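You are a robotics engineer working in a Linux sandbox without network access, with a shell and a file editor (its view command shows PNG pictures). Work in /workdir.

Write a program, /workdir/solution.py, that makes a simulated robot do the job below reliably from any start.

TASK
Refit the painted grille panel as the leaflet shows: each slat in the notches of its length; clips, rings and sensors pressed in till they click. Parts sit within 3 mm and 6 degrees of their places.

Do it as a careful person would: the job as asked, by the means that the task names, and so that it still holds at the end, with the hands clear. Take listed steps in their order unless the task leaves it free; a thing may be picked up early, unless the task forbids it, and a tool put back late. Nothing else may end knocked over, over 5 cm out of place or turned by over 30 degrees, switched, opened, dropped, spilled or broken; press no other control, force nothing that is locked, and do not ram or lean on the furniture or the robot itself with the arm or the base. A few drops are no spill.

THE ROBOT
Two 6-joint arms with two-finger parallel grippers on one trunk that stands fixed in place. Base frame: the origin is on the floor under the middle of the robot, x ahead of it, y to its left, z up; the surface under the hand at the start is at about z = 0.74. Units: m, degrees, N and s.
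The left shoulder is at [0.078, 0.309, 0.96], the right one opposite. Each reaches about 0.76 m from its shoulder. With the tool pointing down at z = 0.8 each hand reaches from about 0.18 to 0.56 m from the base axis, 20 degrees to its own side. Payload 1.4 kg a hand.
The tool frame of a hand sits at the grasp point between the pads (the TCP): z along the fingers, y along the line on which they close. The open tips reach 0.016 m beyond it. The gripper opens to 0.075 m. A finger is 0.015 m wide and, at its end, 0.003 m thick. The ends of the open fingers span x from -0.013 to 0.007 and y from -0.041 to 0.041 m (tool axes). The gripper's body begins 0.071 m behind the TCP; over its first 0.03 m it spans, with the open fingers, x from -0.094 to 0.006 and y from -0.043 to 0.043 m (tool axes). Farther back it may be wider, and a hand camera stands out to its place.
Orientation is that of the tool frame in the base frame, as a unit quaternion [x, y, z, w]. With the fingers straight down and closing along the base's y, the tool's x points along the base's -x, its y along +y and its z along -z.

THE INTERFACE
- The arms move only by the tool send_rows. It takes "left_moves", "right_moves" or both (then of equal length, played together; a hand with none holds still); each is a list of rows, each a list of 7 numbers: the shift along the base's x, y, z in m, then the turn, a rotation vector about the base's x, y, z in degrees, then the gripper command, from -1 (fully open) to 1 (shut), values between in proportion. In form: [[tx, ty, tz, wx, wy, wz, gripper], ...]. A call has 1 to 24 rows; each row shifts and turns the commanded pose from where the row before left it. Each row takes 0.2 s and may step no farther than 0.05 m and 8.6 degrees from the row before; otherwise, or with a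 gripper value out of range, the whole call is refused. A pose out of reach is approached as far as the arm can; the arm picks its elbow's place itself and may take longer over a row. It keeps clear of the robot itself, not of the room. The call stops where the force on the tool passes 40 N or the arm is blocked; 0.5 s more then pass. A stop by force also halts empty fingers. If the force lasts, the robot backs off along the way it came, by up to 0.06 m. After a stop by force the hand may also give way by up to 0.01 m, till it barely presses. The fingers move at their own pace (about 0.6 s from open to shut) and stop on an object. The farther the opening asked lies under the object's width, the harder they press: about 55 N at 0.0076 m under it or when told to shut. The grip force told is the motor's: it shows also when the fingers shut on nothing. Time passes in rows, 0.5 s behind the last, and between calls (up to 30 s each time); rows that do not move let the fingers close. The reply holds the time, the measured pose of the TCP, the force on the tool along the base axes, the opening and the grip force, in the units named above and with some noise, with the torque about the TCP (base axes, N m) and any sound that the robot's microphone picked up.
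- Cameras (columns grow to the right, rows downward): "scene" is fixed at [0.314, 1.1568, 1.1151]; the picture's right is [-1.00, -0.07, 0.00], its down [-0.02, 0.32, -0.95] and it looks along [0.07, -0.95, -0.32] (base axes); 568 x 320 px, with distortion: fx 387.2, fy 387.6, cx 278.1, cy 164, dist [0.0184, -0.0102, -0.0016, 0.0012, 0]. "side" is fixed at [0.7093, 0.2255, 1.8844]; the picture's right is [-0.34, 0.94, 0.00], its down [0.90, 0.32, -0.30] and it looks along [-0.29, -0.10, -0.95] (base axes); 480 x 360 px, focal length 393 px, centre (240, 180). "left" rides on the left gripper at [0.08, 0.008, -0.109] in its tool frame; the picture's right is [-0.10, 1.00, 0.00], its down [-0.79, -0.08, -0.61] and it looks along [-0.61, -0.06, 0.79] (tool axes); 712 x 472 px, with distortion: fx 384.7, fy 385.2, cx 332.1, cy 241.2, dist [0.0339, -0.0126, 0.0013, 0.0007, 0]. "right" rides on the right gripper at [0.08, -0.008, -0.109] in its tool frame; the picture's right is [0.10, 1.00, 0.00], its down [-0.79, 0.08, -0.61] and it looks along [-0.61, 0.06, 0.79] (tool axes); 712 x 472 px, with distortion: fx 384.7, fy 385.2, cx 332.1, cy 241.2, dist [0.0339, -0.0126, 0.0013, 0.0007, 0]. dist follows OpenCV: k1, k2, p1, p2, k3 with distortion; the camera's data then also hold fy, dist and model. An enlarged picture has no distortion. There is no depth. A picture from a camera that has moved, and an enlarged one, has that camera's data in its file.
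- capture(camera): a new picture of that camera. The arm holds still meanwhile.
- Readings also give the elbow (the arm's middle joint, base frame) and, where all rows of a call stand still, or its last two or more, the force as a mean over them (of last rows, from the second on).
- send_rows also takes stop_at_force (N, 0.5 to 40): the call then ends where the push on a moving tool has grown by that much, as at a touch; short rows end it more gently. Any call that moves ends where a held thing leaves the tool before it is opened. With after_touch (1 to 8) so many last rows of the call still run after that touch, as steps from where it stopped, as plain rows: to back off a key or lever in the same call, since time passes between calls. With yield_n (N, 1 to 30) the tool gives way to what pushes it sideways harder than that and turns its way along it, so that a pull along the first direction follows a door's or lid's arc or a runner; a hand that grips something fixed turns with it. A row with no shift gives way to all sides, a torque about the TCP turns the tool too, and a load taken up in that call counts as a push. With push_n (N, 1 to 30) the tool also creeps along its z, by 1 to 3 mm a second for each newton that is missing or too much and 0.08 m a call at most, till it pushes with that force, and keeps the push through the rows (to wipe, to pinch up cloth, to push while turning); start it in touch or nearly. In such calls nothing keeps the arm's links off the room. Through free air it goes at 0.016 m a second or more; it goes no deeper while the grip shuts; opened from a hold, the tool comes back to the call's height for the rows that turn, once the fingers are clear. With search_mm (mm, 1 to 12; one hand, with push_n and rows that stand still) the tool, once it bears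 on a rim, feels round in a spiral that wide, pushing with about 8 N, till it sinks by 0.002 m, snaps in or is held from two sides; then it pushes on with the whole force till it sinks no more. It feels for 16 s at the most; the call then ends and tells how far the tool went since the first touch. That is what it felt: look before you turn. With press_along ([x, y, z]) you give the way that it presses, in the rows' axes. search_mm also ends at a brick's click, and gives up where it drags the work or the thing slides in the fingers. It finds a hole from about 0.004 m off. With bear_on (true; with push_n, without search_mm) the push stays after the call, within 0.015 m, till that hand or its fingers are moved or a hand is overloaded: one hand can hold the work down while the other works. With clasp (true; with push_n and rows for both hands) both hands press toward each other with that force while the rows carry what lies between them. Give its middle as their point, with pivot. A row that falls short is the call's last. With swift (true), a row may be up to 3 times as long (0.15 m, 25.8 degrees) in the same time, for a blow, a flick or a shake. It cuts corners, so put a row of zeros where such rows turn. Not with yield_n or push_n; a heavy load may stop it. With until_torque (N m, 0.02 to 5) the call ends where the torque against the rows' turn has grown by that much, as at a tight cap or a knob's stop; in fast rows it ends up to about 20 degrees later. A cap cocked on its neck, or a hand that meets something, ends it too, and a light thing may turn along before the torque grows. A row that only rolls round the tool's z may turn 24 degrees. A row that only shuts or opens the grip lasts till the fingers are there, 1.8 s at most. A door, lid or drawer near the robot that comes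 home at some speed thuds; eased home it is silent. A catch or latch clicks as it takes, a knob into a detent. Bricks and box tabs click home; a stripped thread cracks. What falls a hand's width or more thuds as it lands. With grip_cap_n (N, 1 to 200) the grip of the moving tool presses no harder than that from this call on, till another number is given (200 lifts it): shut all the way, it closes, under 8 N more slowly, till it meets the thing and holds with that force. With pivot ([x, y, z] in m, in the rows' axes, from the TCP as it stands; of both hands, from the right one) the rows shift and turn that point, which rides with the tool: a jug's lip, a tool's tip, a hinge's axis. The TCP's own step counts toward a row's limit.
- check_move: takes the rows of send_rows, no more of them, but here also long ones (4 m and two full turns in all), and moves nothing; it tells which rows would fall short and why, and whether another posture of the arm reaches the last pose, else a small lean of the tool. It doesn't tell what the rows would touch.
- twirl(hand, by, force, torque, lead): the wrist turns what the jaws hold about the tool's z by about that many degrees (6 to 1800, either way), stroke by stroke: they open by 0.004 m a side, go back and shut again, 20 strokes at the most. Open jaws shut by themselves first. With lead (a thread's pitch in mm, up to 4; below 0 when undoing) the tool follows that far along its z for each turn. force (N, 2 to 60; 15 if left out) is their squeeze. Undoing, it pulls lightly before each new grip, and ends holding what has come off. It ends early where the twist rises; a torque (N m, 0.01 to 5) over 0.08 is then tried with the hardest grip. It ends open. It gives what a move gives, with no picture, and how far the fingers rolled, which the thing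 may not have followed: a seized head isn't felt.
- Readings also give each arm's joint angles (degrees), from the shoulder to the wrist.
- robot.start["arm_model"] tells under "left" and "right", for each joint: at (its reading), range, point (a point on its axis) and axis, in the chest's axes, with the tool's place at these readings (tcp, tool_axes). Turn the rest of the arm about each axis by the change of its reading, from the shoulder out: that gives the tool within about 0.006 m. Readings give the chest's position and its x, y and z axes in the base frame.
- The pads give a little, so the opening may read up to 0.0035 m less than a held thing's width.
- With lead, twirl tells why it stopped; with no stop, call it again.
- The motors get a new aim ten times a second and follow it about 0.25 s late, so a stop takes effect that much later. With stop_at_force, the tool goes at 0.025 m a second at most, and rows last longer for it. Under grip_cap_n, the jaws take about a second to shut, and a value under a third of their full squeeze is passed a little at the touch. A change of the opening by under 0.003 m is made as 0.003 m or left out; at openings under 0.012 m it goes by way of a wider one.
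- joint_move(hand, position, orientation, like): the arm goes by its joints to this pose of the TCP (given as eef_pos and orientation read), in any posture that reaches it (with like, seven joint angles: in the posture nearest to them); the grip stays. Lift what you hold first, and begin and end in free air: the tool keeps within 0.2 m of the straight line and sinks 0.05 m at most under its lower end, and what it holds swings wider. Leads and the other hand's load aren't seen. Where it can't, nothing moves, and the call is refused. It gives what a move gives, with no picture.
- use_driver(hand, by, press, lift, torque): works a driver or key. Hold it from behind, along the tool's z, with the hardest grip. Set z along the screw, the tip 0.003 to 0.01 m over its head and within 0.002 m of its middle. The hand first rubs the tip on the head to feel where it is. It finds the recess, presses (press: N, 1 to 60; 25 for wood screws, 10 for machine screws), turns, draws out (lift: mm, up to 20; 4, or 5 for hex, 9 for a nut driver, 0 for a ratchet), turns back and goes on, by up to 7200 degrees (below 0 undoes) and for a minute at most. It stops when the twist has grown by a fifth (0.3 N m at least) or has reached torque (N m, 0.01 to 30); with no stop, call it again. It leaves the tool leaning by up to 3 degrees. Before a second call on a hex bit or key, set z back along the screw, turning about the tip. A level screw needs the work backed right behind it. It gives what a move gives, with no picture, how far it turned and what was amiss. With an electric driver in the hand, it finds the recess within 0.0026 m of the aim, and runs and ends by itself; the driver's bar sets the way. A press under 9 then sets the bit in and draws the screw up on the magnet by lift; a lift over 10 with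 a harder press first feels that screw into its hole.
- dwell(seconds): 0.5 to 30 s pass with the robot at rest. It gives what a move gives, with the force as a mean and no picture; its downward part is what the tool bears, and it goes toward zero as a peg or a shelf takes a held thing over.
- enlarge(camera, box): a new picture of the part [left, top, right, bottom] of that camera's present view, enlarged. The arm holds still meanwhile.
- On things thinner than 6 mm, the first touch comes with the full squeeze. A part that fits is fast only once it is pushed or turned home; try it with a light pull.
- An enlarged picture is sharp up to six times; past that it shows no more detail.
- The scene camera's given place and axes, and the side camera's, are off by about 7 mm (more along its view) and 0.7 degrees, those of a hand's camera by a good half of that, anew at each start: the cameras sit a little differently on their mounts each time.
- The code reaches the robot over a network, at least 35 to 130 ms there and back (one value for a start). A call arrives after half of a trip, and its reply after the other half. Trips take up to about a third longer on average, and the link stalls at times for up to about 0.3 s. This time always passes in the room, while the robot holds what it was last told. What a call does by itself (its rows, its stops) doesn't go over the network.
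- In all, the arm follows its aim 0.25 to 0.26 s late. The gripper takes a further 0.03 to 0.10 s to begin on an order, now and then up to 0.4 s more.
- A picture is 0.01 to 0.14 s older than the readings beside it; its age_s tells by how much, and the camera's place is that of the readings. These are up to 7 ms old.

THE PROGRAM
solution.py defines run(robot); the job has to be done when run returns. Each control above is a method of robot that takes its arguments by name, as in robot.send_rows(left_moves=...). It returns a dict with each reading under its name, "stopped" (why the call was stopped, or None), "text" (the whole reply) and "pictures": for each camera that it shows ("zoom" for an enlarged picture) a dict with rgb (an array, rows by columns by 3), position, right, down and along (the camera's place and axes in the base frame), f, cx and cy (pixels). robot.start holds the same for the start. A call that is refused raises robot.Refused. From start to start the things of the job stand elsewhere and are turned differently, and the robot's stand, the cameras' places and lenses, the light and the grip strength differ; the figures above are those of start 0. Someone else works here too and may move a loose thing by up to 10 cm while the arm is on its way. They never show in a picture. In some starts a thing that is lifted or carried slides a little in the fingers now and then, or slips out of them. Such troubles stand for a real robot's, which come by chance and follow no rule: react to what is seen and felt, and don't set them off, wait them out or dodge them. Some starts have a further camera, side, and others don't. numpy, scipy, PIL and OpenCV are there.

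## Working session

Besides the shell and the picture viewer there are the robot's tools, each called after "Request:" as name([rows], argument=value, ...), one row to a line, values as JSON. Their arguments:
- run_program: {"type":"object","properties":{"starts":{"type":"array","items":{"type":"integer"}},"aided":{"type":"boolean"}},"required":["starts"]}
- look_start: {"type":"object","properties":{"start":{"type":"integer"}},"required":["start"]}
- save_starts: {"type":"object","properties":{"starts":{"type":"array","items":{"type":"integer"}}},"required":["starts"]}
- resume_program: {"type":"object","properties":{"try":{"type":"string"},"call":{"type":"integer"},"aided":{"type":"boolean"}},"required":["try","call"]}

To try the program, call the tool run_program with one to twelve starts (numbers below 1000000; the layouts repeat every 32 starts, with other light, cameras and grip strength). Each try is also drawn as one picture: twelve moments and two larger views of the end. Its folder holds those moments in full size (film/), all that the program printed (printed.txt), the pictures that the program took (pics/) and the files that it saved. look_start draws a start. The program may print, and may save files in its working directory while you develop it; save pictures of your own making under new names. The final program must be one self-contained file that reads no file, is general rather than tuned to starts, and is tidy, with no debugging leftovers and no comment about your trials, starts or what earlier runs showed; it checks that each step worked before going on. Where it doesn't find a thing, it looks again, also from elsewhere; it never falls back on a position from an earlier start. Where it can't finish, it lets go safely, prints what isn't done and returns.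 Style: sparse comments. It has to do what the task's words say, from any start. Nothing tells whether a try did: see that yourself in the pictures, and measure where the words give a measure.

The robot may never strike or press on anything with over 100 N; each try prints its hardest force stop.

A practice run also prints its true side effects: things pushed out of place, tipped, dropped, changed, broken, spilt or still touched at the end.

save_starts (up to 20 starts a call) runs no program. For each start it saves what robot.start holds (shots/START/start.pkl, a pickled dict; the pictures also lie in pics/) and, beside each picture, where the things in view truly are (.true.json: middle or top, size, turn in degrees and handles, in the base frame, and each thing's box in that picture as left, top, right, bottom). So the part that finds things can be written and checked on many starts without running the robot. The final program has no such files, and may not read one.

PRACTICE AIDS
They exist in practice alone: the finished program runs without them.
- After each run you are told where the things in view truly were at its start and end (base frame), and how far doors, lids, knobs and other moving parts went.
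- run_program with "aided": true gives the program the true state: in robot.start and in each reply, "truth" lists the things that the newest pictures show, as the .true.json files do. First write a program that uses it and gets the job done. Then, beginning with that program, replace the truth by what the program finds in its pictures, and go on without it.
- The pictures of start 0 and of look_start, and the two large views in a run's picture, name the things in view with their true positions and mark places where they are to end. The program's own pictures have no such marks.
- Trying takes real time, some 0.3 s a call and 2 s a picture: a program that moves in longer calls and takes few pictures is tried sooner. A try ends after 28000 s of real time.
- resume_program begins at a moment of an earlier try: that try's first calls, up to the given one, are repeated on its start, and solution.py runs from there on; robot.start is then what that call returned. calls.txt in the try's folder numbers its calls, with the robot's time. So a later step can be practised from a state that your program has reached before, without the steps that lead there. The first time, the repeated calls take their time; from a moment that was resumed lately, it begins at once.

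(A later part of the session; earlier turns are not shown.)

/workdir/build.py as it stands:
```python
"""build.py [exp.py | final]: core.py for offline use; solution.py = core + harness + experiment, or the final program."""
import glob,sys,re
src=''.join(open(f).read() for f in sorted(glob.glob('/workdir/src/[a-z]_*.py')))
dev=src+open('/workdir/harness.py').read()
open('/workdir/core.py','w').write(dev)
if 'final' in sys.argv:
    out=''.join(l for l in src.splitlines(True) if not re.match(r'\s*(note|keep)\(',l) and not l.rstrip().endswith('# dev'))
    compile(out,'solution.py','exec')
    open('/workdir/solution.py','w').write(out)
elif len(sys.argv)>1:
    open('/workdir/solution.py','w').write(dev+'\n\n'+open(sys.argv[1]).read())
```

```bash
cd /workdir && cat src/i_hands.py
```

```text
# ---------------------------------------------------------------- taking and putting parts

AIMS = grid(span(7 * MM, 0.5 * MM), span(7 * MM, 0.5 * MM))

# Stages of laying a long part in (mm and degrees): rows, the first end's height, the slant, that end's shifts along and aside, the swing.
INTO_NOTCH = np.array([(0, 14, 4.5, 19, 4, 0), (3, 4.5, 4.5, 19, 4, 0), (5, 4.5, 4.5, 7, 4, 0), (11, 4.5, 4.5, 3, -12, 0),
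                       (4, 2, 4.5, -4, 0, 0), (2, 2, 4.5, -4, 0, 0)])
ONTO_BOSS = np.array([(0, 8, 9, -3, 0, 0), (5, 4.3, 9, -3, 0.9, 0), (3, 3.7, 9, -2, -1.3, 0), (3, 3.3, 9, -1, 1.4, 0),
                      (3, 2.9, 9, 0, -1.6, 0), (3, 2.5, 9, 1.3, 1.7, 0), (3, 2, 9, 2.6, -1.9, 0), (4, 1.5, 9, 4, 0.5, 0)])
LOWERING = np.array([(4, 0.5, 3.6, 0, 0, 0), (3, 0, 3.2, 0, 0, 0.6), (4, 0, 2.7, 0, 0, -0.8), (4, -0.5, 2.2, 0, 0, 1),
                     (5, -1, 1.6, 0, 0, -1.5), (8, -1, 1, 0, 0, 2.4), (12, -1, 0.3, 0, 0, -3.5), (14, -1, -0.5, 0, 0, 4),
                     (8, -1.5, -1.2, 0, 0, 0), (4, -3, 0, 0, 0, 0)])


def row_by_row(stages):
    times = np.cumsum(stages[:, 0])
    return np.array([np.interp(np.arange(times[0], times[-1] + 1), times, column) for column in stages[:, 1:].T]).T


def way_out(tool, height):
    """The tool's pose once it has risen, along its pads, till the fingertips are at this height."""
    up = unit(UP - tool[:3, 1] * tool[2, 1])
    return shift(*up * (height - apply(tool, TIP_CORNERS)[:, 2].min())) @ tool


def enters(tips):
    """How likely a part whose tip comes down at each of tips is to enter a seat that lies at each of AIMS."""
    return 1 / (1 + (np.linalg.norm(tips[..., None, :] - AIMS, axis=-1) / (1.4 * MM)) ** 6)


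class Hands(Bench):
    def others(self, part):
        return self.fixtures() + self.placed(part)

    def refute(self, part, why="isn't where it was"):
        self.refuted.append(part)
        raise Gone(part, why)

    def identify(self, part, kinds):
        """Tells a slat's length from a view that shows both of its ends, or else from three that agree."""
        views, votes, doubted = [], [], False
        for _ in range(4):
            corners = part.middle + apply(spin(heading(part.T[:3, 0])), grid((-0.15, 0.15), (-0.02, 0.02), [0]))
            views.append(self.view_of(corners, 0.27, unlike=views))
            best, *rest = sorted((fit_resting(views[-1], kind, part.T, self.others(part), 10 * MM) for kind in kinds), key=lambda seen: -seen.score)
            note("identify", [(s.kind.name, round(s.score, 2), round(s.sight, 2)) for s in [best] + rest])
            keep("ident%d" % _REC.n, (pack(views[-1]), best.kind.name, best.T))
            if best.score < (0.4 if doubted else 0.15):
                self.refute(part)
            if best.score < 0.4:
                doubted = True
                continue
            part.kind, part.T = best.kind, raised(best.T, part.T[2, 3] - best.T[2, 3])
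            votes.append(best.kind)
            if best.sight > 0.97 and (votes == [best.kind] * max(len(votes), 3) or all(best.score > 1.12 * other.score for other in rest)):
                return
        self.refute(part, "can't be told from the others")

    def spot(self, arm, part):
        """Measures a resting part from close by. Its apparent size mends the hand's height, and tells which way up a flat one lies."""
        view, kind, others = self.look(arm), part.kind, self.others(part)
        rise = (1.5 if kind.round else 0.3 if view.located or kind in SLATS or part.T[2, 2] < 0 else 2) * MM
        seen = fit_resting(view, kind, part.T, others, 12 * MM, rise, any_way=False)
        if seen.score < 0.6:
            seen = fit_resting(view, kind, part.T, others, (24 if kind.round and not view.located else 12) * MM, rise)
        note("spot", kind.name, round(seen.score, 2), getattr(seen, "dev", ""), "moved", ((seen.middle - part.middle) / MM).round(1), view.located)
        keep("spot%d" % _REC.n, (pack(view), kind.name, seen.T, part.T))
        if kind in (TRIM, RING) and self.fallen and not part.astray:
            over = part.T @ shift(*kind.shape.middle) @ UPSIDE_DOWN @ shift(*-kind.shape.middle)
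            other = fit_resting(view, kind, over, others, 12 * MM, (0.3 if over[2, 2] < 0 else 2) * MM)
            note("  other way up", round(other.score, 2))
            if other.score > max(seen.score + 0.15, 0.6):
                part.T = raised(other.T, part.middle[2] - other.middle[2])
                raise Trouble(f"a {kind.name} lies the other way up")
        leeway = 0.15 if part.score > 0.55 and self.refutations(part) else 0.1 if part.astray or kind in SLATS else 0
        if seen.edges < 0.5 - leeway or seen.score < 0.25 - leeway:
            arm.failures.append(arm.tool)
            self.refute(part)
        higher = seen.middle[2] - part.middle[2]
        part.T, part.score = raised(seen.T, -higher), max(seen.score, part.score)
        arm.error[2] -= higher

    def approach(self, arm, part, prices):
        """Brings the open hand over a part, and returns the pose to grip at."""
        G, own = grips(part.kind)
        limit = np.inf
        for look in range(4):
            if prices is None:
                cost, poses, openings = seizings(arm, part, self.relief(part if part.kind.round else None))
            else:
                cost, poses, openings = takings(arm, part.kind, part.T, G, self.relief())
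                cost = cost + own + prices
            if not cost.min() < limit:
                break
            limit = min(limit, cost.min() + 5)
            k = (cost + look * np.linalg.norm(gap(arm.tool, poses)[:, 3:], axis=1) / (5 * DEG)).argmin()
            hover = way_out(poses[k], max(part.corners[:, 2].max() + 14 * MM, TALLEST + 3 * MM))
            miss = gap(arm.tool, hover)
            note("take", arm.side, part.kind.name, "cost", round(cost[k], 1), "tilt", attitude(poses[k]), "miss", (miss / UNITS).round(1))
            if look and norm(miss[:3]) < 14 * MM and norm(miss[3:]) < 12 * DEG:
                if openings[k] != arm.opening:
                    arm.grip(openings[k])
                arm.settle(hover, 1.2 * MM, tries=2)
                return poses[k]
            self.travel(arm, hover, openings[k])
            self.spot(arm, part)
        arm.failures.append(arm.tool)
        raise Trouble(f"a {part.kind.name} can't be reached as planned")

    def take(self, arm, part, prices=None):
        """Lifts a part. prices: what each of its usual grips will cost afterwards; without them any grip will do."""
        goal = self.approach(arm, part, prices)
        hover, opening = arm.tool, arm.opening
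        least, most = (0.6 * opening - 7 * MM, opening - 6 * MM) if prices is None else part.kind.width + np.array([-4.5, 0.4]) * MM
        blocked = arm.move(goal, pace=10 * MM) or gap(goal, arm.tool)[2] > 6 * MM
        if not blocked:
            arm.settle(goal, 1.0 * MM, tries=2)
            note("at part", (gap(arm.tool, goal) / UNITS).round(1))
            arm.grip(0)
            note("gripped", round(arm.width / MM, 1))
            if part.kind is TRIM and arm.width > most + 1.5 * MM:
                # The pads have caught its plate, so the hand is lower than reckoned.
                arm.grip(opening)
                arm.error[2] -= 3.5 * MM
                arm.settle(goal, 1.0 * MM, tries=2)
                arm.grip(0)
                note("gripped again", round(arm.width / MM, 1))
        if blocked or not least < arm.width < most:
            arm.grip(opening)
            arm.withdraw(hover)
            arm.failures.append(goal)
            raise Gone(part, "wasn't gripped")
        hold = inv(arm.tool) @ part.T
        hold = hold if prices is None and part.kind.round else squared(part.kind, hold)
        arm.load, arm.hold, arm.origin, part.lifted = part, hold, arm.tool, True
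        if prices is None or part.astray:
            with contextlib.suppress(Trouble):
                arm.origin = self.room_for(arm, part, hold, arm.tool @ hold)
        arm.move(raised(arm.tool, 25 * MM), pace=10 * MM)
        self.check_hold(arm, first=True)

    def check_hold(self, arm, first=False):
        """Measures how the part lies in the hand. Returns whether the panel showed where the hand is."""
        view, part = self.look(arm), arm.load
        tool = view.T @ inv(arm.mount)
        pads, start = apply(tool, PADS), tool @ arm.hold
        if part.kind.round:
            sigma = np.array([1.5 * MM, 0.5 * MM, 1.2 * MM, 0.7 * DEG, 2 * DEG, 0.7 * DEG])
        else:
            sigma = np.array([1.0 * MM, 0.4 * MM, 0.3 * MM, 0.4 * DEG, 0.2 * DEG, 0.5 * DEG])
        swivel = 8 if part.kind.round else 1 if part.kind in SLATS else 4
        tight, loose = scatter(tool, sigma * (1 if first else 0.5)), scatter(tool, (4 * MM, 0.6 * MM, 3 * MM, DEG, swivel * DEG, DEG))
        fit = refine([view], part.shape, start, tight, pads, self.others(part))
        if fit.score < 0.6:
            better = max(fit.score + 0.2, 0.55)
            for cov, least in ((scatter(tool, sigma), 0), (loose, 45 if part.kind in SLATS else 20)):
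                slid = pin_down([view], part.shape, start, cov, pads, self.others(part), 0.9, guesses=loose)
                note("SLID?", round(fit.score, 2), fit.count, round(slid.score, 2), slid.count)
                if slid.score > better and slid.count > max(0.6 * fit.count, least):
                    fit, better = slid, slid.score + 0.1
        note("hold", round(fit.score, 2), fit.count, (gap(shift(*PADS), inv(tool) @ fit.T @ inv(arm.hold) @ shift(*PADS)) / UNITS).round(1), "width", round(arm.width / MM, 1), view.located)
        keep("hold%d" % _REC.n, (pack(view), part.kind.name, fit.T, start))
        if fit.score < 0.33:
            arm.failures.append(arm.origin)
            raise Trouble(f"a {part.kind.name} lies askew in the fingers")
        part.T, arm.hold = fit.T, inv(tool) @ fit.T
        tell(self, part)  # dev
        return view.located

    def present(self, arm, place, posed, dip=0):
        """Brings the held part to posed(its pose at place), and returns that pose at place, dipped by so many degrees at most."""
        part, target = arm.load, None
        relief = self.relief(part)
        for look in range(4):
            if target is None or np.isinf(berth(arm, raised(target, 3.5 * MM)[None] @ inv(arm.hold), part.kind.width + 4 * MM, relief)[0]):
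                cost, poses = puttings(arm, part.kind, raised(place, 2.5 * MM), inv(arm.hold)[None], relief, span(dip, 3))
                note("put", round(cost[0], 1), attitude(poses[0]))
                if np.isinf(cost[0]):
                    arm.failures.append(arm.origin)
                    raise Trouble(f"a {part.kind.name} can't be put in place with this hold")
                target = poses[0] @ arm.hold
                target[:3, 3] = place[:3, 3]
            goal = posed(target) @ inv(arm.hold)
            miss = gap(arm.tool, goal)
            note("present", "miss", (miss / UNITS).round(1))
            if look and norm(miss[:3]) < 6 * MM and norm(miss[3:]) < 3 * DEG:
                break
            if norm(miss[:3]) < 20 * MM and norm(miss[3:]) < 15 * DEG:
                arm.move(goal)
            else:
                self.travel(arm, goal)
            if not self.check_hold(arm) and any(place is seat for seat in part.kind.seats):
                arm.move(raised(goal, 35 * MM))
                self.look(arm)
                arm.move(posed(target) @ inv(arm.hold))
        return target

    def lay_in(self, arm, seat):
        """A long part goes in slanted, first with the end under the camera. A slat's end slides along the window's edge till its
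        notch catches it, a trim's is rocked onto its boss. The other end is swung while it sinks, till it drops."""
        part, kind = arm.load, arm.load.kind
        inset, entering = (6, INTO_NOTCH) if kind in SLATS else (12.25, ONTO_BOSS)
        end = shift(kind.ends[1, 0] + inset * MM)

        def posed(target, height, slant, along, aside, swing):
            return target @ end @ shift(along * MM, aside * MM, height * MM) @ spin(swing * DEG) @ turn(1, -slant * DEG) @ inv(end)

        for sweep, offset in ((1, 0), (1.4, 0), (1.4, 2), (1.4, -2), (1.7, 0)):
            target = self.present(arm, seat, lambda target: raised(posed(target, *entering[0, 1:]), 4 * MM))
            stages = entering * (1, 1, 1, 1, sweep * np.sign(target[0, 1]), 1) + (0, 0, 0, 0, offset, 0)
            poses = [posed(target, *stance) @ inv(arm.hold) for stance in row_by_row(stages)]
            arm.move(raised(poses[0], 2 * MM))
            arm.settle(poses[0], 1.0 * MM, lever=0.12, tries=3)
            stopped = arm.trace(poses)
            along, aside, height = (inv(target @ end) @ part.T @ end)[:3, 3] / MM
            note("ENTERED", kind.name, np.round((along, aside, height), 1), (gap(poses[-1], arm.tool) / UNITS).round(1), arm.force)
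            tell(self, arm.load)  # dev
            if not stopped and (kind is TRIM or max(abs(along), height) < 5.6):
                stages = np.vstack([stages[-1], LOWERING + np.array([0, 0, 0, along - 3, aside, 0]) * (kind in SLATS)])
                poses = [posed(target, *stance) @ inv(arm.hold) for stance in row_by_row(stages)]
                stopped = arm.trace(poses)
                note("HEIGHT", kind.name, round(gap(target @ inv(arm.hold), arm.tool)[2] / MM, 1), (gap(target, arm.load.T) / UNITS).round(1), arm.force)
                tell(self, arm.load)  # dev
                if not stopped and gap(target @ inv(arm.hold), arm.tool)[2] < 3 * MM and abs((inv(target) @ part.T)[0, 3]) < 7 * MM:
                    arm.trace([poses[-1], raised(arm.tool, -1 * MM)])
                    return
            arm.withdraw(raised(arm.tool, kind.entry + 8 * MM - gap(target @ inv(arm.hold), arm.tool)[2]))
        arm.failures.append(arm.tool)
        raise Trouble(f"a {kind.name} won't go in")

    def sink(self, arm, goal, heights):
        """Lowers the hand towards goal by stages, circling a little, for as long as it follows. Returns its height over goal."""
        s = np.linspace(0, 1, 9)
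        circling = 0.9 * MM * np.sin(np.pi * s) * [np.cos(3 * np.pi * s), np.sin(3 * np.pi * s)]
        for high, low in zip(heights, heights[1:]):
            stopped = arm.trace(shift(*circling, high + s * (low - high)) @ goal)
            height = gap(goal, arm.tool)[2]
            note("    sink", round(low / MM, 1), (gap(goal, arm.tool) / UNITS).round(1), arm.force)
            if stopped or height > low + 2.6 * MM:
                break
        if not stopped and height > low + 1.5 * MM:
            arm.trace([raised(goal, low), raised(goal, height - 1 * MM)])
        return height

    def feel_in(self, arm, seat):
        """A round part is dipped where it is likeliest to go in, given where earlier dips met the rim.
        The doubt is greatest along the camera's ray, and a tilted hand creeps ahead as it sinks."""
        kind = arm.load.kind
        untried = np.ones(len(AIMS))
        stages = np.linspace(kind.entry - 5 * MM, 0.5 * MM, 1 + int(np.ceil((kind.entry - 5.5 * MM) / (5 * MM))))
        axes, rim = [], kind.entry
        for dip in range(12):
            if dip % 3 == 0:
                target = self.present(arm, seat, lambda target: raised(target, rim + 7 * MM), dip=9)
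                axes.append(arm.hold[:3, 2])
                if angle_between(axes[0], axes[-1]) > 6 * DEG:
                    raise Trouble(f"a {kind.name} has turned in the fingers")
                ray = unit(seat[:3, 3] - apply(arm.tool, arm.mount[:3, 3]))[:2]
                spread = np.linalg.cholesky((1.5 * MM) ** 2 * np.eye(2) + (3 * MM) ** 2 * np.outer(ray, ray))
                likely = (1 + (np.linalg.solve(spread, (AIMS + 1.2 * MM * arm.tool[:2, 2]).T) ** 2).sum(0)) ** -2
            aim = AIMS[(enters(AIMS) @ (likely * untried)).argmax()]
            goal = shift(*aim) @ target @ inv(arm.hold)
            arm.move(raised(goal, rim + 3.5 * MM))
            arm.settle(raised(goal, rim + 2 * MM), 0.7 * MM, tries=3)
            untried *= 1 - 0.85 * enters(arm.load.T[:2, 3] - seat[:2, 3])
            note("  dip", dip, (aim / MM).round(1), (gap(goal, arm.tool) / UNITS).round(1))
            height = self.sink(arm, goal, [rim + 2 * MM, *stages])
            note("HEIGHT", kind.name, round(height / MM, 1))
            tell(self, arm.load)  # dev
            if height < 5 * MM:
                return
            rim = np.clip(height + 1 * MM, rim, kind.entry + 6 * MM)
            arm.withdraw(raised(arm.tool, max(rim + 3.5 * MM - height, 4.5 * MM)))
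        arm.failures.append(arm.tool)
        raise Trouble(f"a {kind.name} won't go in")

    def reach_over(self, part, dragging=False):
        """Brings the fingertips of the better arm over a part. Returns that arm, its pose for touching the part, and its opening."""
        relief = self.relief(part)
        options = [(*pushings(arm, part, relief, dragging), arm) for arm in self.arms]
        cost, goal, opening, arm = min(options, key=lambda option: option[0] + (option[3].side in self.parked))
        note("push", arm.side, round(cost, 1), attitude(goal))
        if np.isinf(cost):
            self.refute(part, "lies where it can't be touched")
        self.travel(arm, raised(goal, (30 if dragging else 22) * MM), opening)
        return arm, goal, opening

    def drag(self, part):
        """Slides a part out of a corner or nearer to the robot, under the fingertips."""
        arm, goal, _ = self.reach_over(part, dragging=True)
        before = part.middle
        self.spot(arm, part)
        relief, points = self.relief(part), apply(part.T, part.shape.points)
        steps = 60 * MM * spin(np.arange(12) * 30 * DEG)[:, :3, 0]
        crowding = sum((relief.height(points + share * steps[:, None], level) > points[:, 2].min() + 3 * MM).mean(1) / (1 + level)
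                       for share in (0.1, 0.2, 0.5, 1) for level in (0, 2, 3))
        ends = shift(*steps.T) @ goal
        step = steps[(crowding + berth(arm, ends, 0.0, relief) / 100 + arm.reach(ends)).argmin()]
        arm.settle(shift(*part.middle - before) @ raised(goal, (11 if part.kind is RING else 5) * MM), MM, tries=2)
        arm.press(7)
        note("DRAG", (step / MM).round(), (gap(goal, arm.tool) / UNITS).round(1), arm.force)
        arm.move(shift(*step) @ arm.tool, pace=3 * MM, push_n=7, press_along=[0, 0, -1])
        note("dragged", (gap(goal, arm.tool) / UNITS).round(1), arm.force)
        arm.withdraw(raised(arm.tool, 25 * MM))

    def push(self, part, force):
        """Presses with the fingertips on a part that stands in its seat. Returns whether it clicked."""
        arm, goal, opening = self.reach_over(part)
        hover = raised(goal, 22 * MM)
        if not self.sits(part, [self.look(arm)]):
            self.confirm(part)
            self.travel(arm, hover, opening)
            self.look(arm)
        arm.move(raised(goal, 10 * MM))
        arm.settle(raised(goal, 8 * MM), 0.8 * MM, tries=2)
        arm.clicked = False
        for _ in range(5):
            stopped = arm.press(force)
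            note("  pushed", (gap(goal, arm.tool) / UNITS).round(1), arm.clicked, arm.force)
            if stopped or arm.clicked or arm.force[2] > force:
                break
        tell(self, part)  # dev
        arm.withdraw(hover)
        return arm.clicked

    def let_go(self, arm):
        part, arm.load = arm.load, None
        arm.grip(arm.width + 8.5 * MM)
        arm.withdraw(way_out(arm.tool, part.corners[:, 2].max() + 14 * MM))

    def free_places(self, part, rest, turns):
        """Poses on the table, among the parts' first places and in so many turns of 30 degrees, with room round the part."""
        relief = self.relief(part)
        room = cv2.distanceTransform((relief.maps[0] == 0).astype(np.uint8), cv2.DIST_L2, 3) * MM
        points, places = grid(span(0.4, 0.02), span(0.6, 0.02)), []
        for T in spin(30 * DEG * np.arange(turns)) @ rest:
            outlines = points[:, None] + apply(T, part.shape.points)[:, :2]
            inside = (outlines @ self.table[:, :2].T + self.table[:, 2]).max((1, 2)) < 0
            clear = inside * room[tuple(((outlines - relief.LOW) / MM).astype(int).T)].min(0)
            enough = np.clip(0.7 * clear.max(), 12 * MM, (32 if part.kind.round else 18) * MM)
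            places += [shift(x, y, TABLE) @ T for x, y in thinned(points[clear > enough], 24)]
        return np.reshape(places, (-1, 4, 4))

    def room_for(self, arm, part, hold, T):
        """The tool's pose for laying a part on a free place, with the same side up as at T."""
        poses = self.free_places(part, part.kind.grounded(pose(T[:3, :3])), 12) @ inv(hold)
        cost = berth(arm, raised(poses, 3 * MM), part.kind.width + 14 * MM, self.relief(part)) + np.abs(arm.reach(poses) - 0.36) / (40 * MM)
        if not np.isfinite(cost).any():
            raise Trouble(f"there is no room for a {part.kind.name}")
        return poses[cost.argmin()]

    def hand_over(self, giver, taker):
        """Passes the held part to the other hand, in a grip with which that can lay it down the right way up."""
        part = giver.load
        cost, meet, grip = meeting(giver, taker, self.relief(part))
        note("meeting", round(cost, 1))
        if np.isinf(cost):
            giver.failures.append(giver.origin)
            raise Trouble(f"a {part.kind.name} can't be turned over")
        origin = self.room_for(taker, part, inv(grip), UPRIGHT)
        self.travel(giver, meet)
        giver.failures.append(meet)
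        self.parked.discard(taker.side)
        self.follow(taker, part.T @ grip @ shift(0, 0, -BACK_OFF), min(part.kind.width + 24 * MM, OPEN))
        for distance, doubt in ((50 * MM, 1), (28 * MM, 0.4)):
            taker.move(part.T @ grip @ shift(0, 0, -distance), pace=15 * MM)
            view = taker.look()
            cov = np.diag([6 * MM * doubt] * 3 + [4 * DEG * doubt] * 3) ** 2
            fit = pin_down([view], part.shape, part.T, cov, part.middle, [(hand_shape(giver.width), giver.tool)], 0.9)
            note("offered", round(fit.score, 2), fit.count, (gap(part.T, fit.T) / UNITS).round(1))
            keep("hold%d" % _REC.n, (pack(view), part.kind.name, fit.T, part.T))
            part.T = fit.T if fit.score > 0.45 else part.T
        if not taker.move(part.T @ grip, pace=10 * MM):
            taker.settle(part.T @ grip, 1.0 * MM, tries=2)
            taker.grip(0)
            note("taken over", round(taker.width / MM, 1))
        if not abs(taker.width - part.kind.width) < 5 * MM:
            taker.grip(part.kind.width + 24 * MM)
            taker.move(taker.tool @ shift(0, 0, -BACK_OFF), pace=15 * MM)
            raise Trouble(f"a {part.kind.name} wasn't taken over")
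        giver.load = None
        taker.load, taker.hold, taker.origin = part, squared(part.kind, inv(taker.tool) @ part.T), origin
        giver.grip(giver.width + 16 * MM)
        giver.move(giver.tool @ shift(0, 0, -BACK_OFF / 2), pace=10 * MM)
        taker.move(taker.tool @ shift(0, 0, -BACK_OFF))

    def put_back(self, arm):
        """Lays the held part down where it was taken, or on the free place that was chosen for it."""
        part = arm.load
        self.travel(arm, raised(arm.origin, 30 * MM))
        sunk = max(TABLE - apply(arm.origin @ arm.hold, part.shape.hull)[:, 2].min(), 0)
        arm.move(raised(arm.origin, sunk + 4 * MM), pace=8 * MM)
        arm.move(raised(arm.origin, sunk), pace=2 * MM)
        self.let_go(arm)
        raise Gone(part, "was put back")

    def lay_down(self, arm, place):
        part = arm.load
        target = self.present(arm, place, lambda target: raised(target, 20 * MM), dip=30 * part.kind.round)
        target = raised(target, TABLE - apply(target, part.shape.hull)[:, 2].min())
        arm.move(raised(target, 3 * MM) @ inv(arm.hold), pace=8 * MM)
        arm.move(raised(target, -1 * MM) @ inv(arm.hold), pace=2 * MM)
        note("  laid down", (gap(target, part.T) / UNITS).round(1), arm.force)
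        self.let_go(arm)
        part.T, part.astray = place, False

    def sits(self, part, views):
        """Whether the views show the part in its seat, rather than on the rim or elsewhere."""
        kind, others = part.kind, self.others(part)
        sigma = (MM, MM, 2 * MM, 2 * DEG, 2 * DEG, DEG) if kind.round else (0.6 * MM, 0.6 * MM, MM, 0.5 * DEG, 0.3 * DEG, 0.3 * DEG)
        seated = refine(views, part.shape, part.T, scatter(part.T, sigma), None, others)
        sigma = (2 * MM, 2 * MM, 5 * MM, 5 * DEG, 5 * DEG, DEG) if kind.round else (2 * MM, 2 * MM, 4 * MM, 0.5 * DEG, 2 * DEG, 0.8 * DEG)
        free = pin_down(views, part.shape, part.T, scatter(part.T, sigma), part.middle, others)
        best = free if free.score > seated.score + 0.06 else seated
        like = np.mean([likeness(view, part.shape, best.T, others)[0] for view in views])
        note("SITS", kind.name, [(round(f.score, 2), f.count, round(kind.apart(f.T, part.T) / MM, 1)) for f in (seated, free)], round(like, 2), [v.located for v in views])
        keep("seat%d" % _REC.n, (pack(views[-1]), kind.name, best.T, part.T, [pack(v) for v in views[:-1]], [(p.kind.name, p.T) for p in self.parts if p is not part]))
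        tell(self, part)  # dev
        return best.score * like > (0.3 if kind in SLATS else 0.4) and kind.apart(best.T, part.T) < kind.entry / 2

    def confirm(self, part):
        """Looks at a part in its seat from two sides, and from a third if these leave a doubt."""
        views = []
        for _ in range(3):
            views.append(self.view_of(apply(part.T, 1.1 * part.shape.hull), 0.25, unlike=views, axis=part.T[:3, 0] * (not part.kind.round)))
            if len(views) > 1 and self.sits(part, views[-2:]):
                return
        raise Gone(part, "isn't in its seat")
```

```bash
cd /workdir && cat src/j_job.py src/h_grasp.py
```

```text
# ---------------------------------------------------------------- the job

class Job(Hands):
    rechecked = False

    def open_seats(self, kind):
        taken = [part.seat for part in self.parts if part.kind is kind]
        return [k for k in range(len(kind.seats)) if k not in taken]

    def choose(self, parts):
        """The part to fit next: its cost, the part, the number of its seat, the arm and the price of each grip."""
        kind, relief = parts[0].kind, self.relief()
        G, own = grips(kind)
        seats = self.open_seats(kind)
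        around = self.relief(parts[0]) if parts[0].astray else relief
        puts = np.array([[puttings(arm, kind, kind.seats[k], G, around)[0] for k in seats] for arm in self.arms])
        takes = np.array([[takings(arm, kind, part.T, G, relief)[0] + own for part in parts] for arm in self.arms])
        costs = (takes[:, :, None] + puts[:, None]).min(3)
        pairs = list(zip(*linear_sum_assignment(np.minimum(costs.min(0), DETOUR + 1))))
        scores = np.array([part.score for part in parts])
        effort = np.minimum(costs.min(0), DETOUR + 1 + takes.min((0, 2))[:, None]) - 5 * scores[:, None]
        i, j = min(pairs, key=lambda pair: (scores[pair[0]] < SURE, effort[pair]))
        k = costs[:, i, j].argmin()
        note("costs", costs.min(0).round(1).tolist(), i, j, k)
        return costs[k, i, j], parts[i], seats[j], self.arms[k], puts[k, j]

    def staging(self, part, seat):
        """Where to lay a part down so that it can go on to its seat: the cost, the arm, the place and the price of each grip."""
        kind, relief = part.kind, self.relief(part)
        G, own = grips(kind)
        overturned = bool(kind.round and part.T[2, 2] < -0.5)
        rest = kind.rests[overturned and kind in (FOG, SENSOR)]
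        places = self.free_places(part, rest, 6 if not kind.round else 1 if rest[2, 2] > 0.99 else 12)
        if not len(places):
            return np.inf, None, None, None
        puts = [np.minimum(puttings(arm, kind, kind.seats[seat], G, relief)[0], 30 if overturned else np.inf) for arm in self.arms]
        onward = np.min([(takings(arm, kind, places, G, relief, loose=False)[0] + own + put).min(1) for arm, put in zip(self.arms, puts)], 0)
        best = np.argsort(onward)[:40]
        options = []
        for arm in self.arms:
            costs = takings(arm, kind, part.T, G, self.relief())[0] + own
            prices = np.full((len(best), len(G)), np.inf)
            able = np.isfinite(costs)
            if able.any():
                prices[:, able] = puttings(arm, kind, places[best], G[able], relief, span(24 * overturned, 12))[0]
            totals = (prices + costs).min(1) + 1.5 * onward[best]
            k = totals.argmin()
            options.append((totals[k], arm, places[best[k]], prices[k]))
            note("staging", arm.side, len(places), round(totals[k], 1), round(onward[best[k]], 1), (places[best[k]][:2, 3] / MM).round())
        return min(options, key=lambda option: option[0])

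    def secure(self, part, seat, clicked=False):
        """Makes sure that a part which was put in its seat is home."""
        part.T, part.astray = part.kind.seats[seat], True
        if not part.kind.clicks:
            self.confirm(part)
        elif not clicked and not any(self.push(part, force) for force in (27, 30, 30)):
            raise Gone(part, "doesn't click")
        part.seat = seat
        for arm in self.arms:
            arm.failures.clear()

    def rescue(self, part):
        """Moves a part that no usual grip suits to a free place, and turns it over if it needs that."""
        costs = [seizings(arm, part, self.relief(part if part.kind.round else None))[0].min() for arm in self.arms]
        note("RESCUE", part.kind.name, np.round(costs, 1), (part.middle / MM).round(), round(part.T[2, 2], 2))
        if np.isinf(min(costs)):
            if part.score > 0.5 and self.relief(part).height(part.middle) < TABLE + 9 * MM:
                self.drag(part)
            self.refute(part, "lay where it couldn't be taken")
        arm, other = self.arms if costs[0] < costs[1] else self.arms[::-1]
        overturned = part.T[2, 2] < 0.5 and (part.kind is RING or not part.kind.round)
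        self.take(arm, part)
        if overturned:
            self.hand_over(arm, other)
        self.put_back(other if overturned else arm)

    def fit_one(self, family):
        """Takes a part to its seat or, where no one grip will do, to a better place on the table."""
        parts = sorted(self.loose(family), key=lambda part: -part.score - 0.4 * part.astray)
        first = parts[0]
        parts = [first] if first.astray or family is SLATS or first.score < SURE else [part for part in parts if not part.astray]
        if family is SLATS and not (first.astray and self.open_seats(first.kind)):
            self.identify(first, [kind for kind in SLATS if self.open_seats(kind)])
        for seat in self.open_seats(first.kind):
            if first.kind.apart(first.T, first.kind.seats[seat]) < first.kind.entry / 2 and first.T[2, 2] > 0.5 and not self.rechecked:
                self.rechecked = True
                return self.secure(first, seat)
        cost, part, seat, arm, prices = self.choose(parts)
        if cost > DETOUR:
            detour, other, place, tolls = self.staging(part, seat)
            if detour < cost:
                self.take(other, part, tolls)
                return self.lay_down(other, place)
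        if np.isinf(cost):
            return self.rescue(part)
        self.take(arm, part, prices)
        arm.clicked = self.rechecked = False
        (self.feel_in if part.kind.round else self.lay_in)(arm, part.kind.seats[seat])
        self.let_go(arm)
        self.secure(part, seat, arm.clicked)

    def search(self, family, kind, around, unlike):
        """Looks at a place from three sides, and returns the views."""
        views = []
        for _ in range(3):
            views.append(self.view_of(np.r_[around[:2], TABLE] + grid((-0.1, 0.1), (-0.1, 0.1), [0]), 0.33, unlike=unlike + views, steep=True))
        keep("search%d" % _REC.n, dict(views=[pack(v) for v in views], lost=(kind.name, shift(*around)), truth=_REC.last.get("truth"), state=state_of(self)))
        self.take_stock(self.shown(views, family, kind, around))
        return views

    def shown(self, views, family, kind, around):
        """The loose parts that views show round a place. What was known there before counts for less."""
        for part in self.loose(KINDS):
            part.score *= 0.8 if norm(part.middle[:2] - around[:2]) < 0.1 and (part.kind in family or not part.astray) else 1
        evidence = Evidence(views, around[:2] - 0.18, around[:2] + 0.18, TABLE, self.fixtures())
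        found = find_parts(views, evidence, [other for other in FAMILIES if self.lacking(other)], self.fixtures(), family)
        if self.fallen:
            solid = self.fixtures() + [(part.shape, part.T) for part in self.parts if part.kind not in family or part.seat is not None or not part.astray]
            found += find_astray(views, kind, around, [kind.seats[k] for k in self.open_seats(kind)], solid)
        note("found", [(p.kind.name[:9], p.astray, round(float(p.score), 2), p.dev, (p.middle / MM).round().tolist(), round(angle_between(p.T[:3, 2], UP) / DEG)) for p in distinct(found) if p.kind in family])
        return found

    def find_again(self, family, lost):
        """Looks round where a part was last, over the whole table, round there from elsewhere, and over the panel."""
        kind = next(kind for kind in [lost.kind] + family if self.open_seats(kind))
        views = []
        for around in [lost.middle, None, lost.middle] + self.fallen * [np.array([0, 0.12, 0]), np.array([0, -0.12, 0])]:
            if around is None:
                self.scan([], family)
            else:
                views = self.search(family, kind, around, views)
            if sum(part.score > 0.5 for part in self.loose(family)) == self.lacking(family):
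                break

    def fit_family(self, family):
        lost, missing, self.fallen = None, False, False
        for _ in range(3 * self.lacking(family) + 12):
            try:
                for arm in self.arms:
                    if arm.load is not None:
                        self.put_back(arm)
                if missing or not self.loose(family):
                    self.find_again(family, lost or Part(family[0], np.eye(4)))
                    missing = False
                if not self.loose(family):
                    break
                self.fit_one(family)
            except Trouble as trouble:
                print(f"Trying again: {trouble}.")
                note("TROUBLE", trouble)
                if isinstance(trouble, Gone):
                    tell(self, trouble.part)  # dev
                    self.parts.remove(trouble.part)
                    self.fallen |= trouble.part.lifted
                    doubtful = trouble.part in self.refuted and trouble.part.score < SURE
                    lost, missing = lost if lost and doubtful else trouble.part, True
            save_state(self)  # dev
            if not self.lacking(family):
                return
        raise Trouble(f"a {family[0].name if len(family) == 1 else 'slat'} can't be found or fitted")

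    def leave(self):
        """Lays down whatever is held, and takes both hands clear."""
        for arm in sorted(self.arms, key=lambda arm: arm.side in self.parked):
            with contextlib.suppress(Trouble):
                if arm.load is not None:
                    self.put_back(arm)
            with contextlib.suppress(Trouble):
                self.park(arm)


def run(robot):
    job = Job(robot)
    try:
        job.survey()
        for family in FAMILIES:
            job.fit_family(family)
    except Exception as trouble:
        print(f"Stopped: {trouble}.")
    job.leave()
    undone = [f"{len(job.open_seats(kind))} x {kind.name}" for kind in KINDS if job.open_seats(kind)]
    print("Not fitted: " + ", ".join(undone) + "." if undone else "All parts are fitted.")


# ---------------------------------------------------------------- choosing how to hold a part

TIP_CORNERS = np.array([(6.3, 0, 16), (-7.3, 0, 16)]) * MM
PADS = np.array([-0.5, 0, 12]) * MM
DETOUR = 9.0
SURE = 0.66
BACK_OFF = 90 * MM


def pinches(tilt):
    """Tool poses for these tilts, with the lowest part of the pads at the origin."""
    G = tool_turn(0.0, tilt)
    across = -0.5 + 5.3 * np.sin(np.clip(1.8 * tilt, -np.pi / 2, np.pi / 2))
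    G[:, 0, 3] = -(G[:, 0, 0] * across + G[:, 0, 2] * 16) * MM
    G[:, 2, 3] = -apply(G, TIP_CORNERS)[..., 2].min(1)
    return G


@functools.lru_cache(None)
def grips(kind):
    """Ways to hold a part: the tool's poses in its frame, and what each costs. The steep ones suit a part that isn't upright."""
    tilts = np.r_[np.arange(-54, 61, 3), -144, -132, -90, -72, 72, 90, 108, 120, 129, 135, 141, 147, 156] if kind.round else np.arange(-36, 55, 6)
    tilt, slide = grid(tilts * DEG, kind.slides).T
    G = shift(-slide, 0, kind.floor) @ pinches(tilt)
    steep = np.abs(tilt) > 65 * DEG
    G[steep, :3, 3] = kind.girth * UP - G[steep, :3, :3] @ PADS
    return G, ((np.abs(tilt) - steep * np.pi / 2) / (40 * DEG)) ** 2 + np.abs(slide - kind.slides[0]) / (40 * MM) + 2.5 * (tilt < -25 * DEG)


def stances(kind, T, G, leans=(0,), twists=(0,)):
    """Tool poses that hold a part at T in each way G: from all its like sides, leaning and twisted by these degrees."""
    if kind.round and np.abs(T[..., 2, 2]).min() > 0.9:
        sides, leans, twists = np.arange(36) * 10, (0,), (0,)
    else:
        sides = (0, 180)
        T = T @ spin(np.arctan2(T[..., 2, 1], T[..., 2, 0])) if kind.round else T
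    side, lean, twist = grid(sides, leans, twists).T * DEG
    poses = T[..., None, None, :, :] @ spin(side) @ G[:, None]
    if lean.any() or twist.any():
        pads = shift(*np.moveaxis(apply(poses, PADS), -1, 0))
        level = pads @ spin(np.arctan2(poses[..., 1, 1], poses[..., 0, 1]))
        poses = level @ spin(twist) @ turn(1, lean) @ inv(level) @ poses
    return poses, np.abs(lean) / (5 * DEG) + np.abs(twist) / (6 * DEG)


def berth(arm, poses, opening, relief):
    """What it costs to have the hand at these poses; infinite where it can't be."""
    flat, points = poses.reshape(-1, 4, 4), hand_points(opening, arm.mount[:3, 3])
    cost = strain(arm, flat)
    for level, price in ((0, np.inf), (1, 4.0), (2, 1.0), (3, 0.2)):
        open_ = np.isfinite(cost)
        cost[open_] += np.where(relief.depth(flat[open_], points, level) > -0.8 * MM, price, 0)
    open_ = np.isfinite(cost)
    cost[open_] += 0.3 * strain(arm, shift(0, 0, 35 * MM) @ flat[open_])
    return (cost + misgivings(arm, flat)).reshape(poses.shape[:-2])


def best_of(cost, *others):
    """The least cost along the last axis, and what goes with it."""
    k = tuple(np.indices(cost.shape[:-1])) + (cost.argmin(-1),)
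    return cost[k], *(other[k] for other in others)


def takings(arm, kind, T, G, relief, loose=True):
    """For a part at T and each way G: the cost, pose and opening at which the arm takes it best."""
    ways = [(6, span((8 if kind in (CLIP, SENSOR) else 32) * loose, 8), (0,))]
    if loose and not kind.round:
        ways.append((13, span(24, 12), (-45, -30, -15, 15, 30, 45)))
    options = []
    for margin, leans, twists in ways:
        opening = min(kind.width + 2 * margin * MM, OPEN)
        poses, cost = stances(kind, T, G, leans, twists)
        tips = hand_points(opening, np.zeros(3))
        rise = np.maximum(kind.foot(T)[..., None, None] + 2.4 * MM - apply(poses, tips[tips[:, 2] > 15 * MM, :3])[..., 2].min(-1), 0)
        poses[..., 2, 3] += rise
        cost = cost + np.where(rise > 5 * MM, np.inf, rise / (2 * MM)) + berth(arm, poses, opening, relief) + (margin > 6)
        options.append((cost, poses, np.full(cost.shape, opening)))
    return best_of(*(np.concatenate(column, T.ndim - 1) for column in zip(*options)))


def seizings(arm, part, relief):
    """Grips from above that will lift a part however it lies: their costs, poses and openings."""
    kind = part.kind
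    yaws = np.arange(36) * 10 * DEG if kind.round else heading(part.T[:3, 0]) + np.array([0, np.pi])
    slides, depths = np.unique(np.r_[kind.slides, 0, -kind.slides]), np.array([7, 5, 3, 0]) * MM
    leans = span((42 if kind.round else 24) * DEG, 6 * DEG)
    slide, yaw, tilt, lean, depth = grid(slides, yaws, span(63 * DEG, 3 * DEG), leans, depths).T
    facing = spin(yaw) @ turn(0, lean)
    across, up = facing[:, :3, 1], facing[:, :3, 2]
    tips = apply(part.T, np.c_[slide, 0 * slide, 0 * slide + kind.girth]) - up * depth[:, None]
    tips[:, 2] = np.maximum(tips[:, 2], kind.foot(part.T) + 2.4 * MM)
    extents, heights = (axis @ part.corners.T - (axis * tips).sum(1)[:, None] for axis in (across, up))
    low, high = (sign * np.where(heights > -2 * MM, sign * extents, 0).max(1) for sign in (-1, 1))
    poses, widths = shift(*(tips + across * (low + high)[:, None] / 2).T) @ facing @ pinches(tilt), high - low
    openings = np.minimum(np.round(widths / (3 * MM) + 4) * 3 * MM, OPEN)
    cost = (tilt / (40 * DEG)) ** 2 + np.abs(lean) / (8 * DEG) + np.abs(widths - kind.width) / (3 * MM) + ((7 * MM - depth) / (2 * MM)) ** 2
    cost += np.abs(np.abs(slide) - kind.slides[0]) / (20 * MM)
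    for opening in np.unique(openings):
        cost[openings == opening] += berth(arm, poses[openings == opening], opening, relief)
    return cost, poses, openings


def dipped(poses, degrees):
    return poses @ shift(*PADS) @ turn(1, -degrees * DEG) @ shift(*-PADS)


def puttings(arm, kind, T, G, relief, dips=(0,)):
    """For each way G that a part is held: the cost and pose at which the arm puts it at T best, dipped by such degrees."""
    poses, cost = stances(kind, T, G, span(6, 2))
    poses = np.concatenate([dipped(poses, dip) for dip in dips], -3)
    cost = np.concatenate([4 * cost + abs(dip) for dip in dips])
    room = berth(arm, poses, kind.width + 4 * MM, relief)
    if kind.slant:
        room = np.maximum(room, berth(arm, raised(dipped(poses, kind.slant), 4 * MM), kind.width, relief))
    return best_of(cost + room, poses)


def pushings(arm, part, relief, dragging):
    """The cost and pose at which the arm's fingertips bear best on a part's top, and their opening. A ring is dragged by its hole."""
    ring = part.kind is RING
    opening = 45 * MM * (ring and not dragging)
    yaw, tilt, lean = grid(np.arange(36) * 10, np.arange(-15, 36 + 20 * dragging, 5), span(54 * dragging, 6)).T * DEG
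    G = tool_turn(0.0, tilt)
    G[:, 0, 3] = -(G[:, 0, 0] * (-0.5 + np.clip(tilt / (2 * DEG), -5, 5)) + G[:, 0, 2] * 16) * MM
    G[:, 2, 3] = -apply(G, TIP_CORNERS)[..., 2].min(1)
    height = part.corners[:, 2].max() - 8 * MM * (ring and dragging)
    poses = shift(*apply(part.T, part.kind.girth * UP)[:2], height) @ spin(yaw) @ turn(0, lean) @ G
    cost = berth(arm, poses, opening, relief) + (tilt ** 2 + lean ** 2) / ((15 + 15 * dragging) * DEG) ** 2
    return *best_of(cost, poses), opening


def squared(kind, hold):
    """A part's pose in the tool frame once the pads have centred it and turned it square to them."""
    if kind.round:
        R = turn_onto(hold[:3, 2], hold[:3, 2] * (1, 0, 1))
    else:
        face = hold[:3, 1 + np.abs(hold[1, 1:3]).argmax()]
        R = turn_onto(face, face * (0, 1, 0))
    hold = shift(*PADS) @ pose(R) @ shift(*-PADS) @ hold
    hold = hold @ spin(np.arctan2(-hold[1, 0], hold[1, 1]) if kind.round else np.pi * (hold[0, 0] > 0))
    return shift(0, -apply(hold, kind.shape.middle)[1], 0) @ hold


def meeting(giver, taker, relief):
    """Where one hand passes its part to the other: the giver's pose, and the taker's grip in the part's frame."""
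    kind, width = giver.load.kind, giver.load.kind.width + 24 * MM
    G, own = grips(kind)
    sides = np.arange(0, 360, 30 if kind.round else 180) * DEG
    plain = np.abs(np.arctan2(-G[:, 2, 0], -G[:, 2, 2]) - 9 * DEG) < 34 * DEG
    G, own = (spin(sides)[:, None] @ G[plain]).reshape(-1, 4, 4), np.tile(own[plain], len(sides))
    giving, taking = hand_points(giver.width + 14 * MM, giver.mount[:3, 3]), hand_points(width, taker.mount[:3, 3])
    apart = np.array([(cdist(apply(giver.hold @ grip, taking[:, :3]), giving[:, :3]) - 12 * MM * (taking[:, 3:] + giving[:, 3])).min() for grip in G])
    own = own + np.maximum(50 * MM - apart, 0) / (5 * MM)
    best = [k for k in np.argsort(own)[:30] if apart[k] > 15 * MM]
    x, y, z, yaw, tilt, lean = grid((0.33, 0.42), span(0.14, 0.07), (0.89, 0.96), np.arange(18) * 20 * DEG, span(90 * DEG, 15 * DEG), span(75 * DEG, 15 * DEG)).T
    poses = inv(giver.calibration.panel()) @ shift(x, y, z) @ tool_turn(yaw, tilt, lean)
    poses = poses[strain(giver, poses) < 1]
    poses = poses[strain(giver, poses @ shift(0, 0, -BACK_OFF / 2)) < 1]
    poses = poses[relief.depth(poses, giving, 3) < -30 * MM]
    options = [(np.inf, None, None)]
    for k in best:
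        others = poses @ giver.hold @ G[k]
        cost = own[k] + strain(giver, poses) + strain(taker, others) + strain(taker, others @ shift(0, 0, -BACK_OFF))
        elbows = [arm.chain.joints(arm.calibration.angles(arm.side, T)[0]) for arm, T in ((giver, poses), (taker, others))]
        room = (elbows[0] - elbows[1])[..., 1].min(1) if giver.side == "left" else (elbows[1] - elbows[0])[..., 1].min(1)
        cost += np.where(room < 0.14, np.inf, np.maximum(0.26 - room, 0) / 0.03) + misgivings(giver, poses)
        cost[np.isfinite(cost)] += np.where(relief.depth(others[np.isfinite(cost)], taking, 3) > -30 * MM, np.inf, 0)
        options.append((cost.min(), poses[cost.argmin()], G[k]))
    return min(options, key=lambda option: option[0])
```

```bash
cd /workdir && python3 build.py final; python3 unused.py; wc solution.py; grep -n "#" solution.py | cut -c1-190; cp -r src src_025; cp solution.py final_025.py
```

```text
unused ['run']
attrs set()
undefined set()
2455 lines; longest 169 over 140: 19
  2455  16567 126238 solution.py
20:# ---------------------------------------------------------------- poses
111:# ---------------------------------------------------------------- shapes (given in mm)
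186:# The world's frame is the panel's: origin in the middle of its top face, x away from the robot, y to the left.
329:# A finger in its tool frame, from the tip up: z, x of its back edge, thickness. Its front edge is at x = 6.3.
474:# ---------------------------------------------------------------- pictures and model fitting
774:# ---------------------------------------------------------------- finding things
1090:# ---------------------------------------------------------------- kinematics and its calibration
1217:# ---------------------------------------------------------------- an arm
1354:# ---------------------------------------------------------------- keeping clear of things
1460:# ---------------------------------------------------------------- what is known of the bench
1716:# ---------------------------------------------------------------- choosing how to hold a part
1887:# ---------------------------------------------------------------- taking and putting parts
1891:# Stages of laying a long part in (mm and degrees): rows, the first end's height, the slant, that end's shifts along and aside, the swing.
2000:                # The pads have caught its plate, so the hand is lower than reckoned.
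2281:# ---------------------------------------------------------------- the job
```

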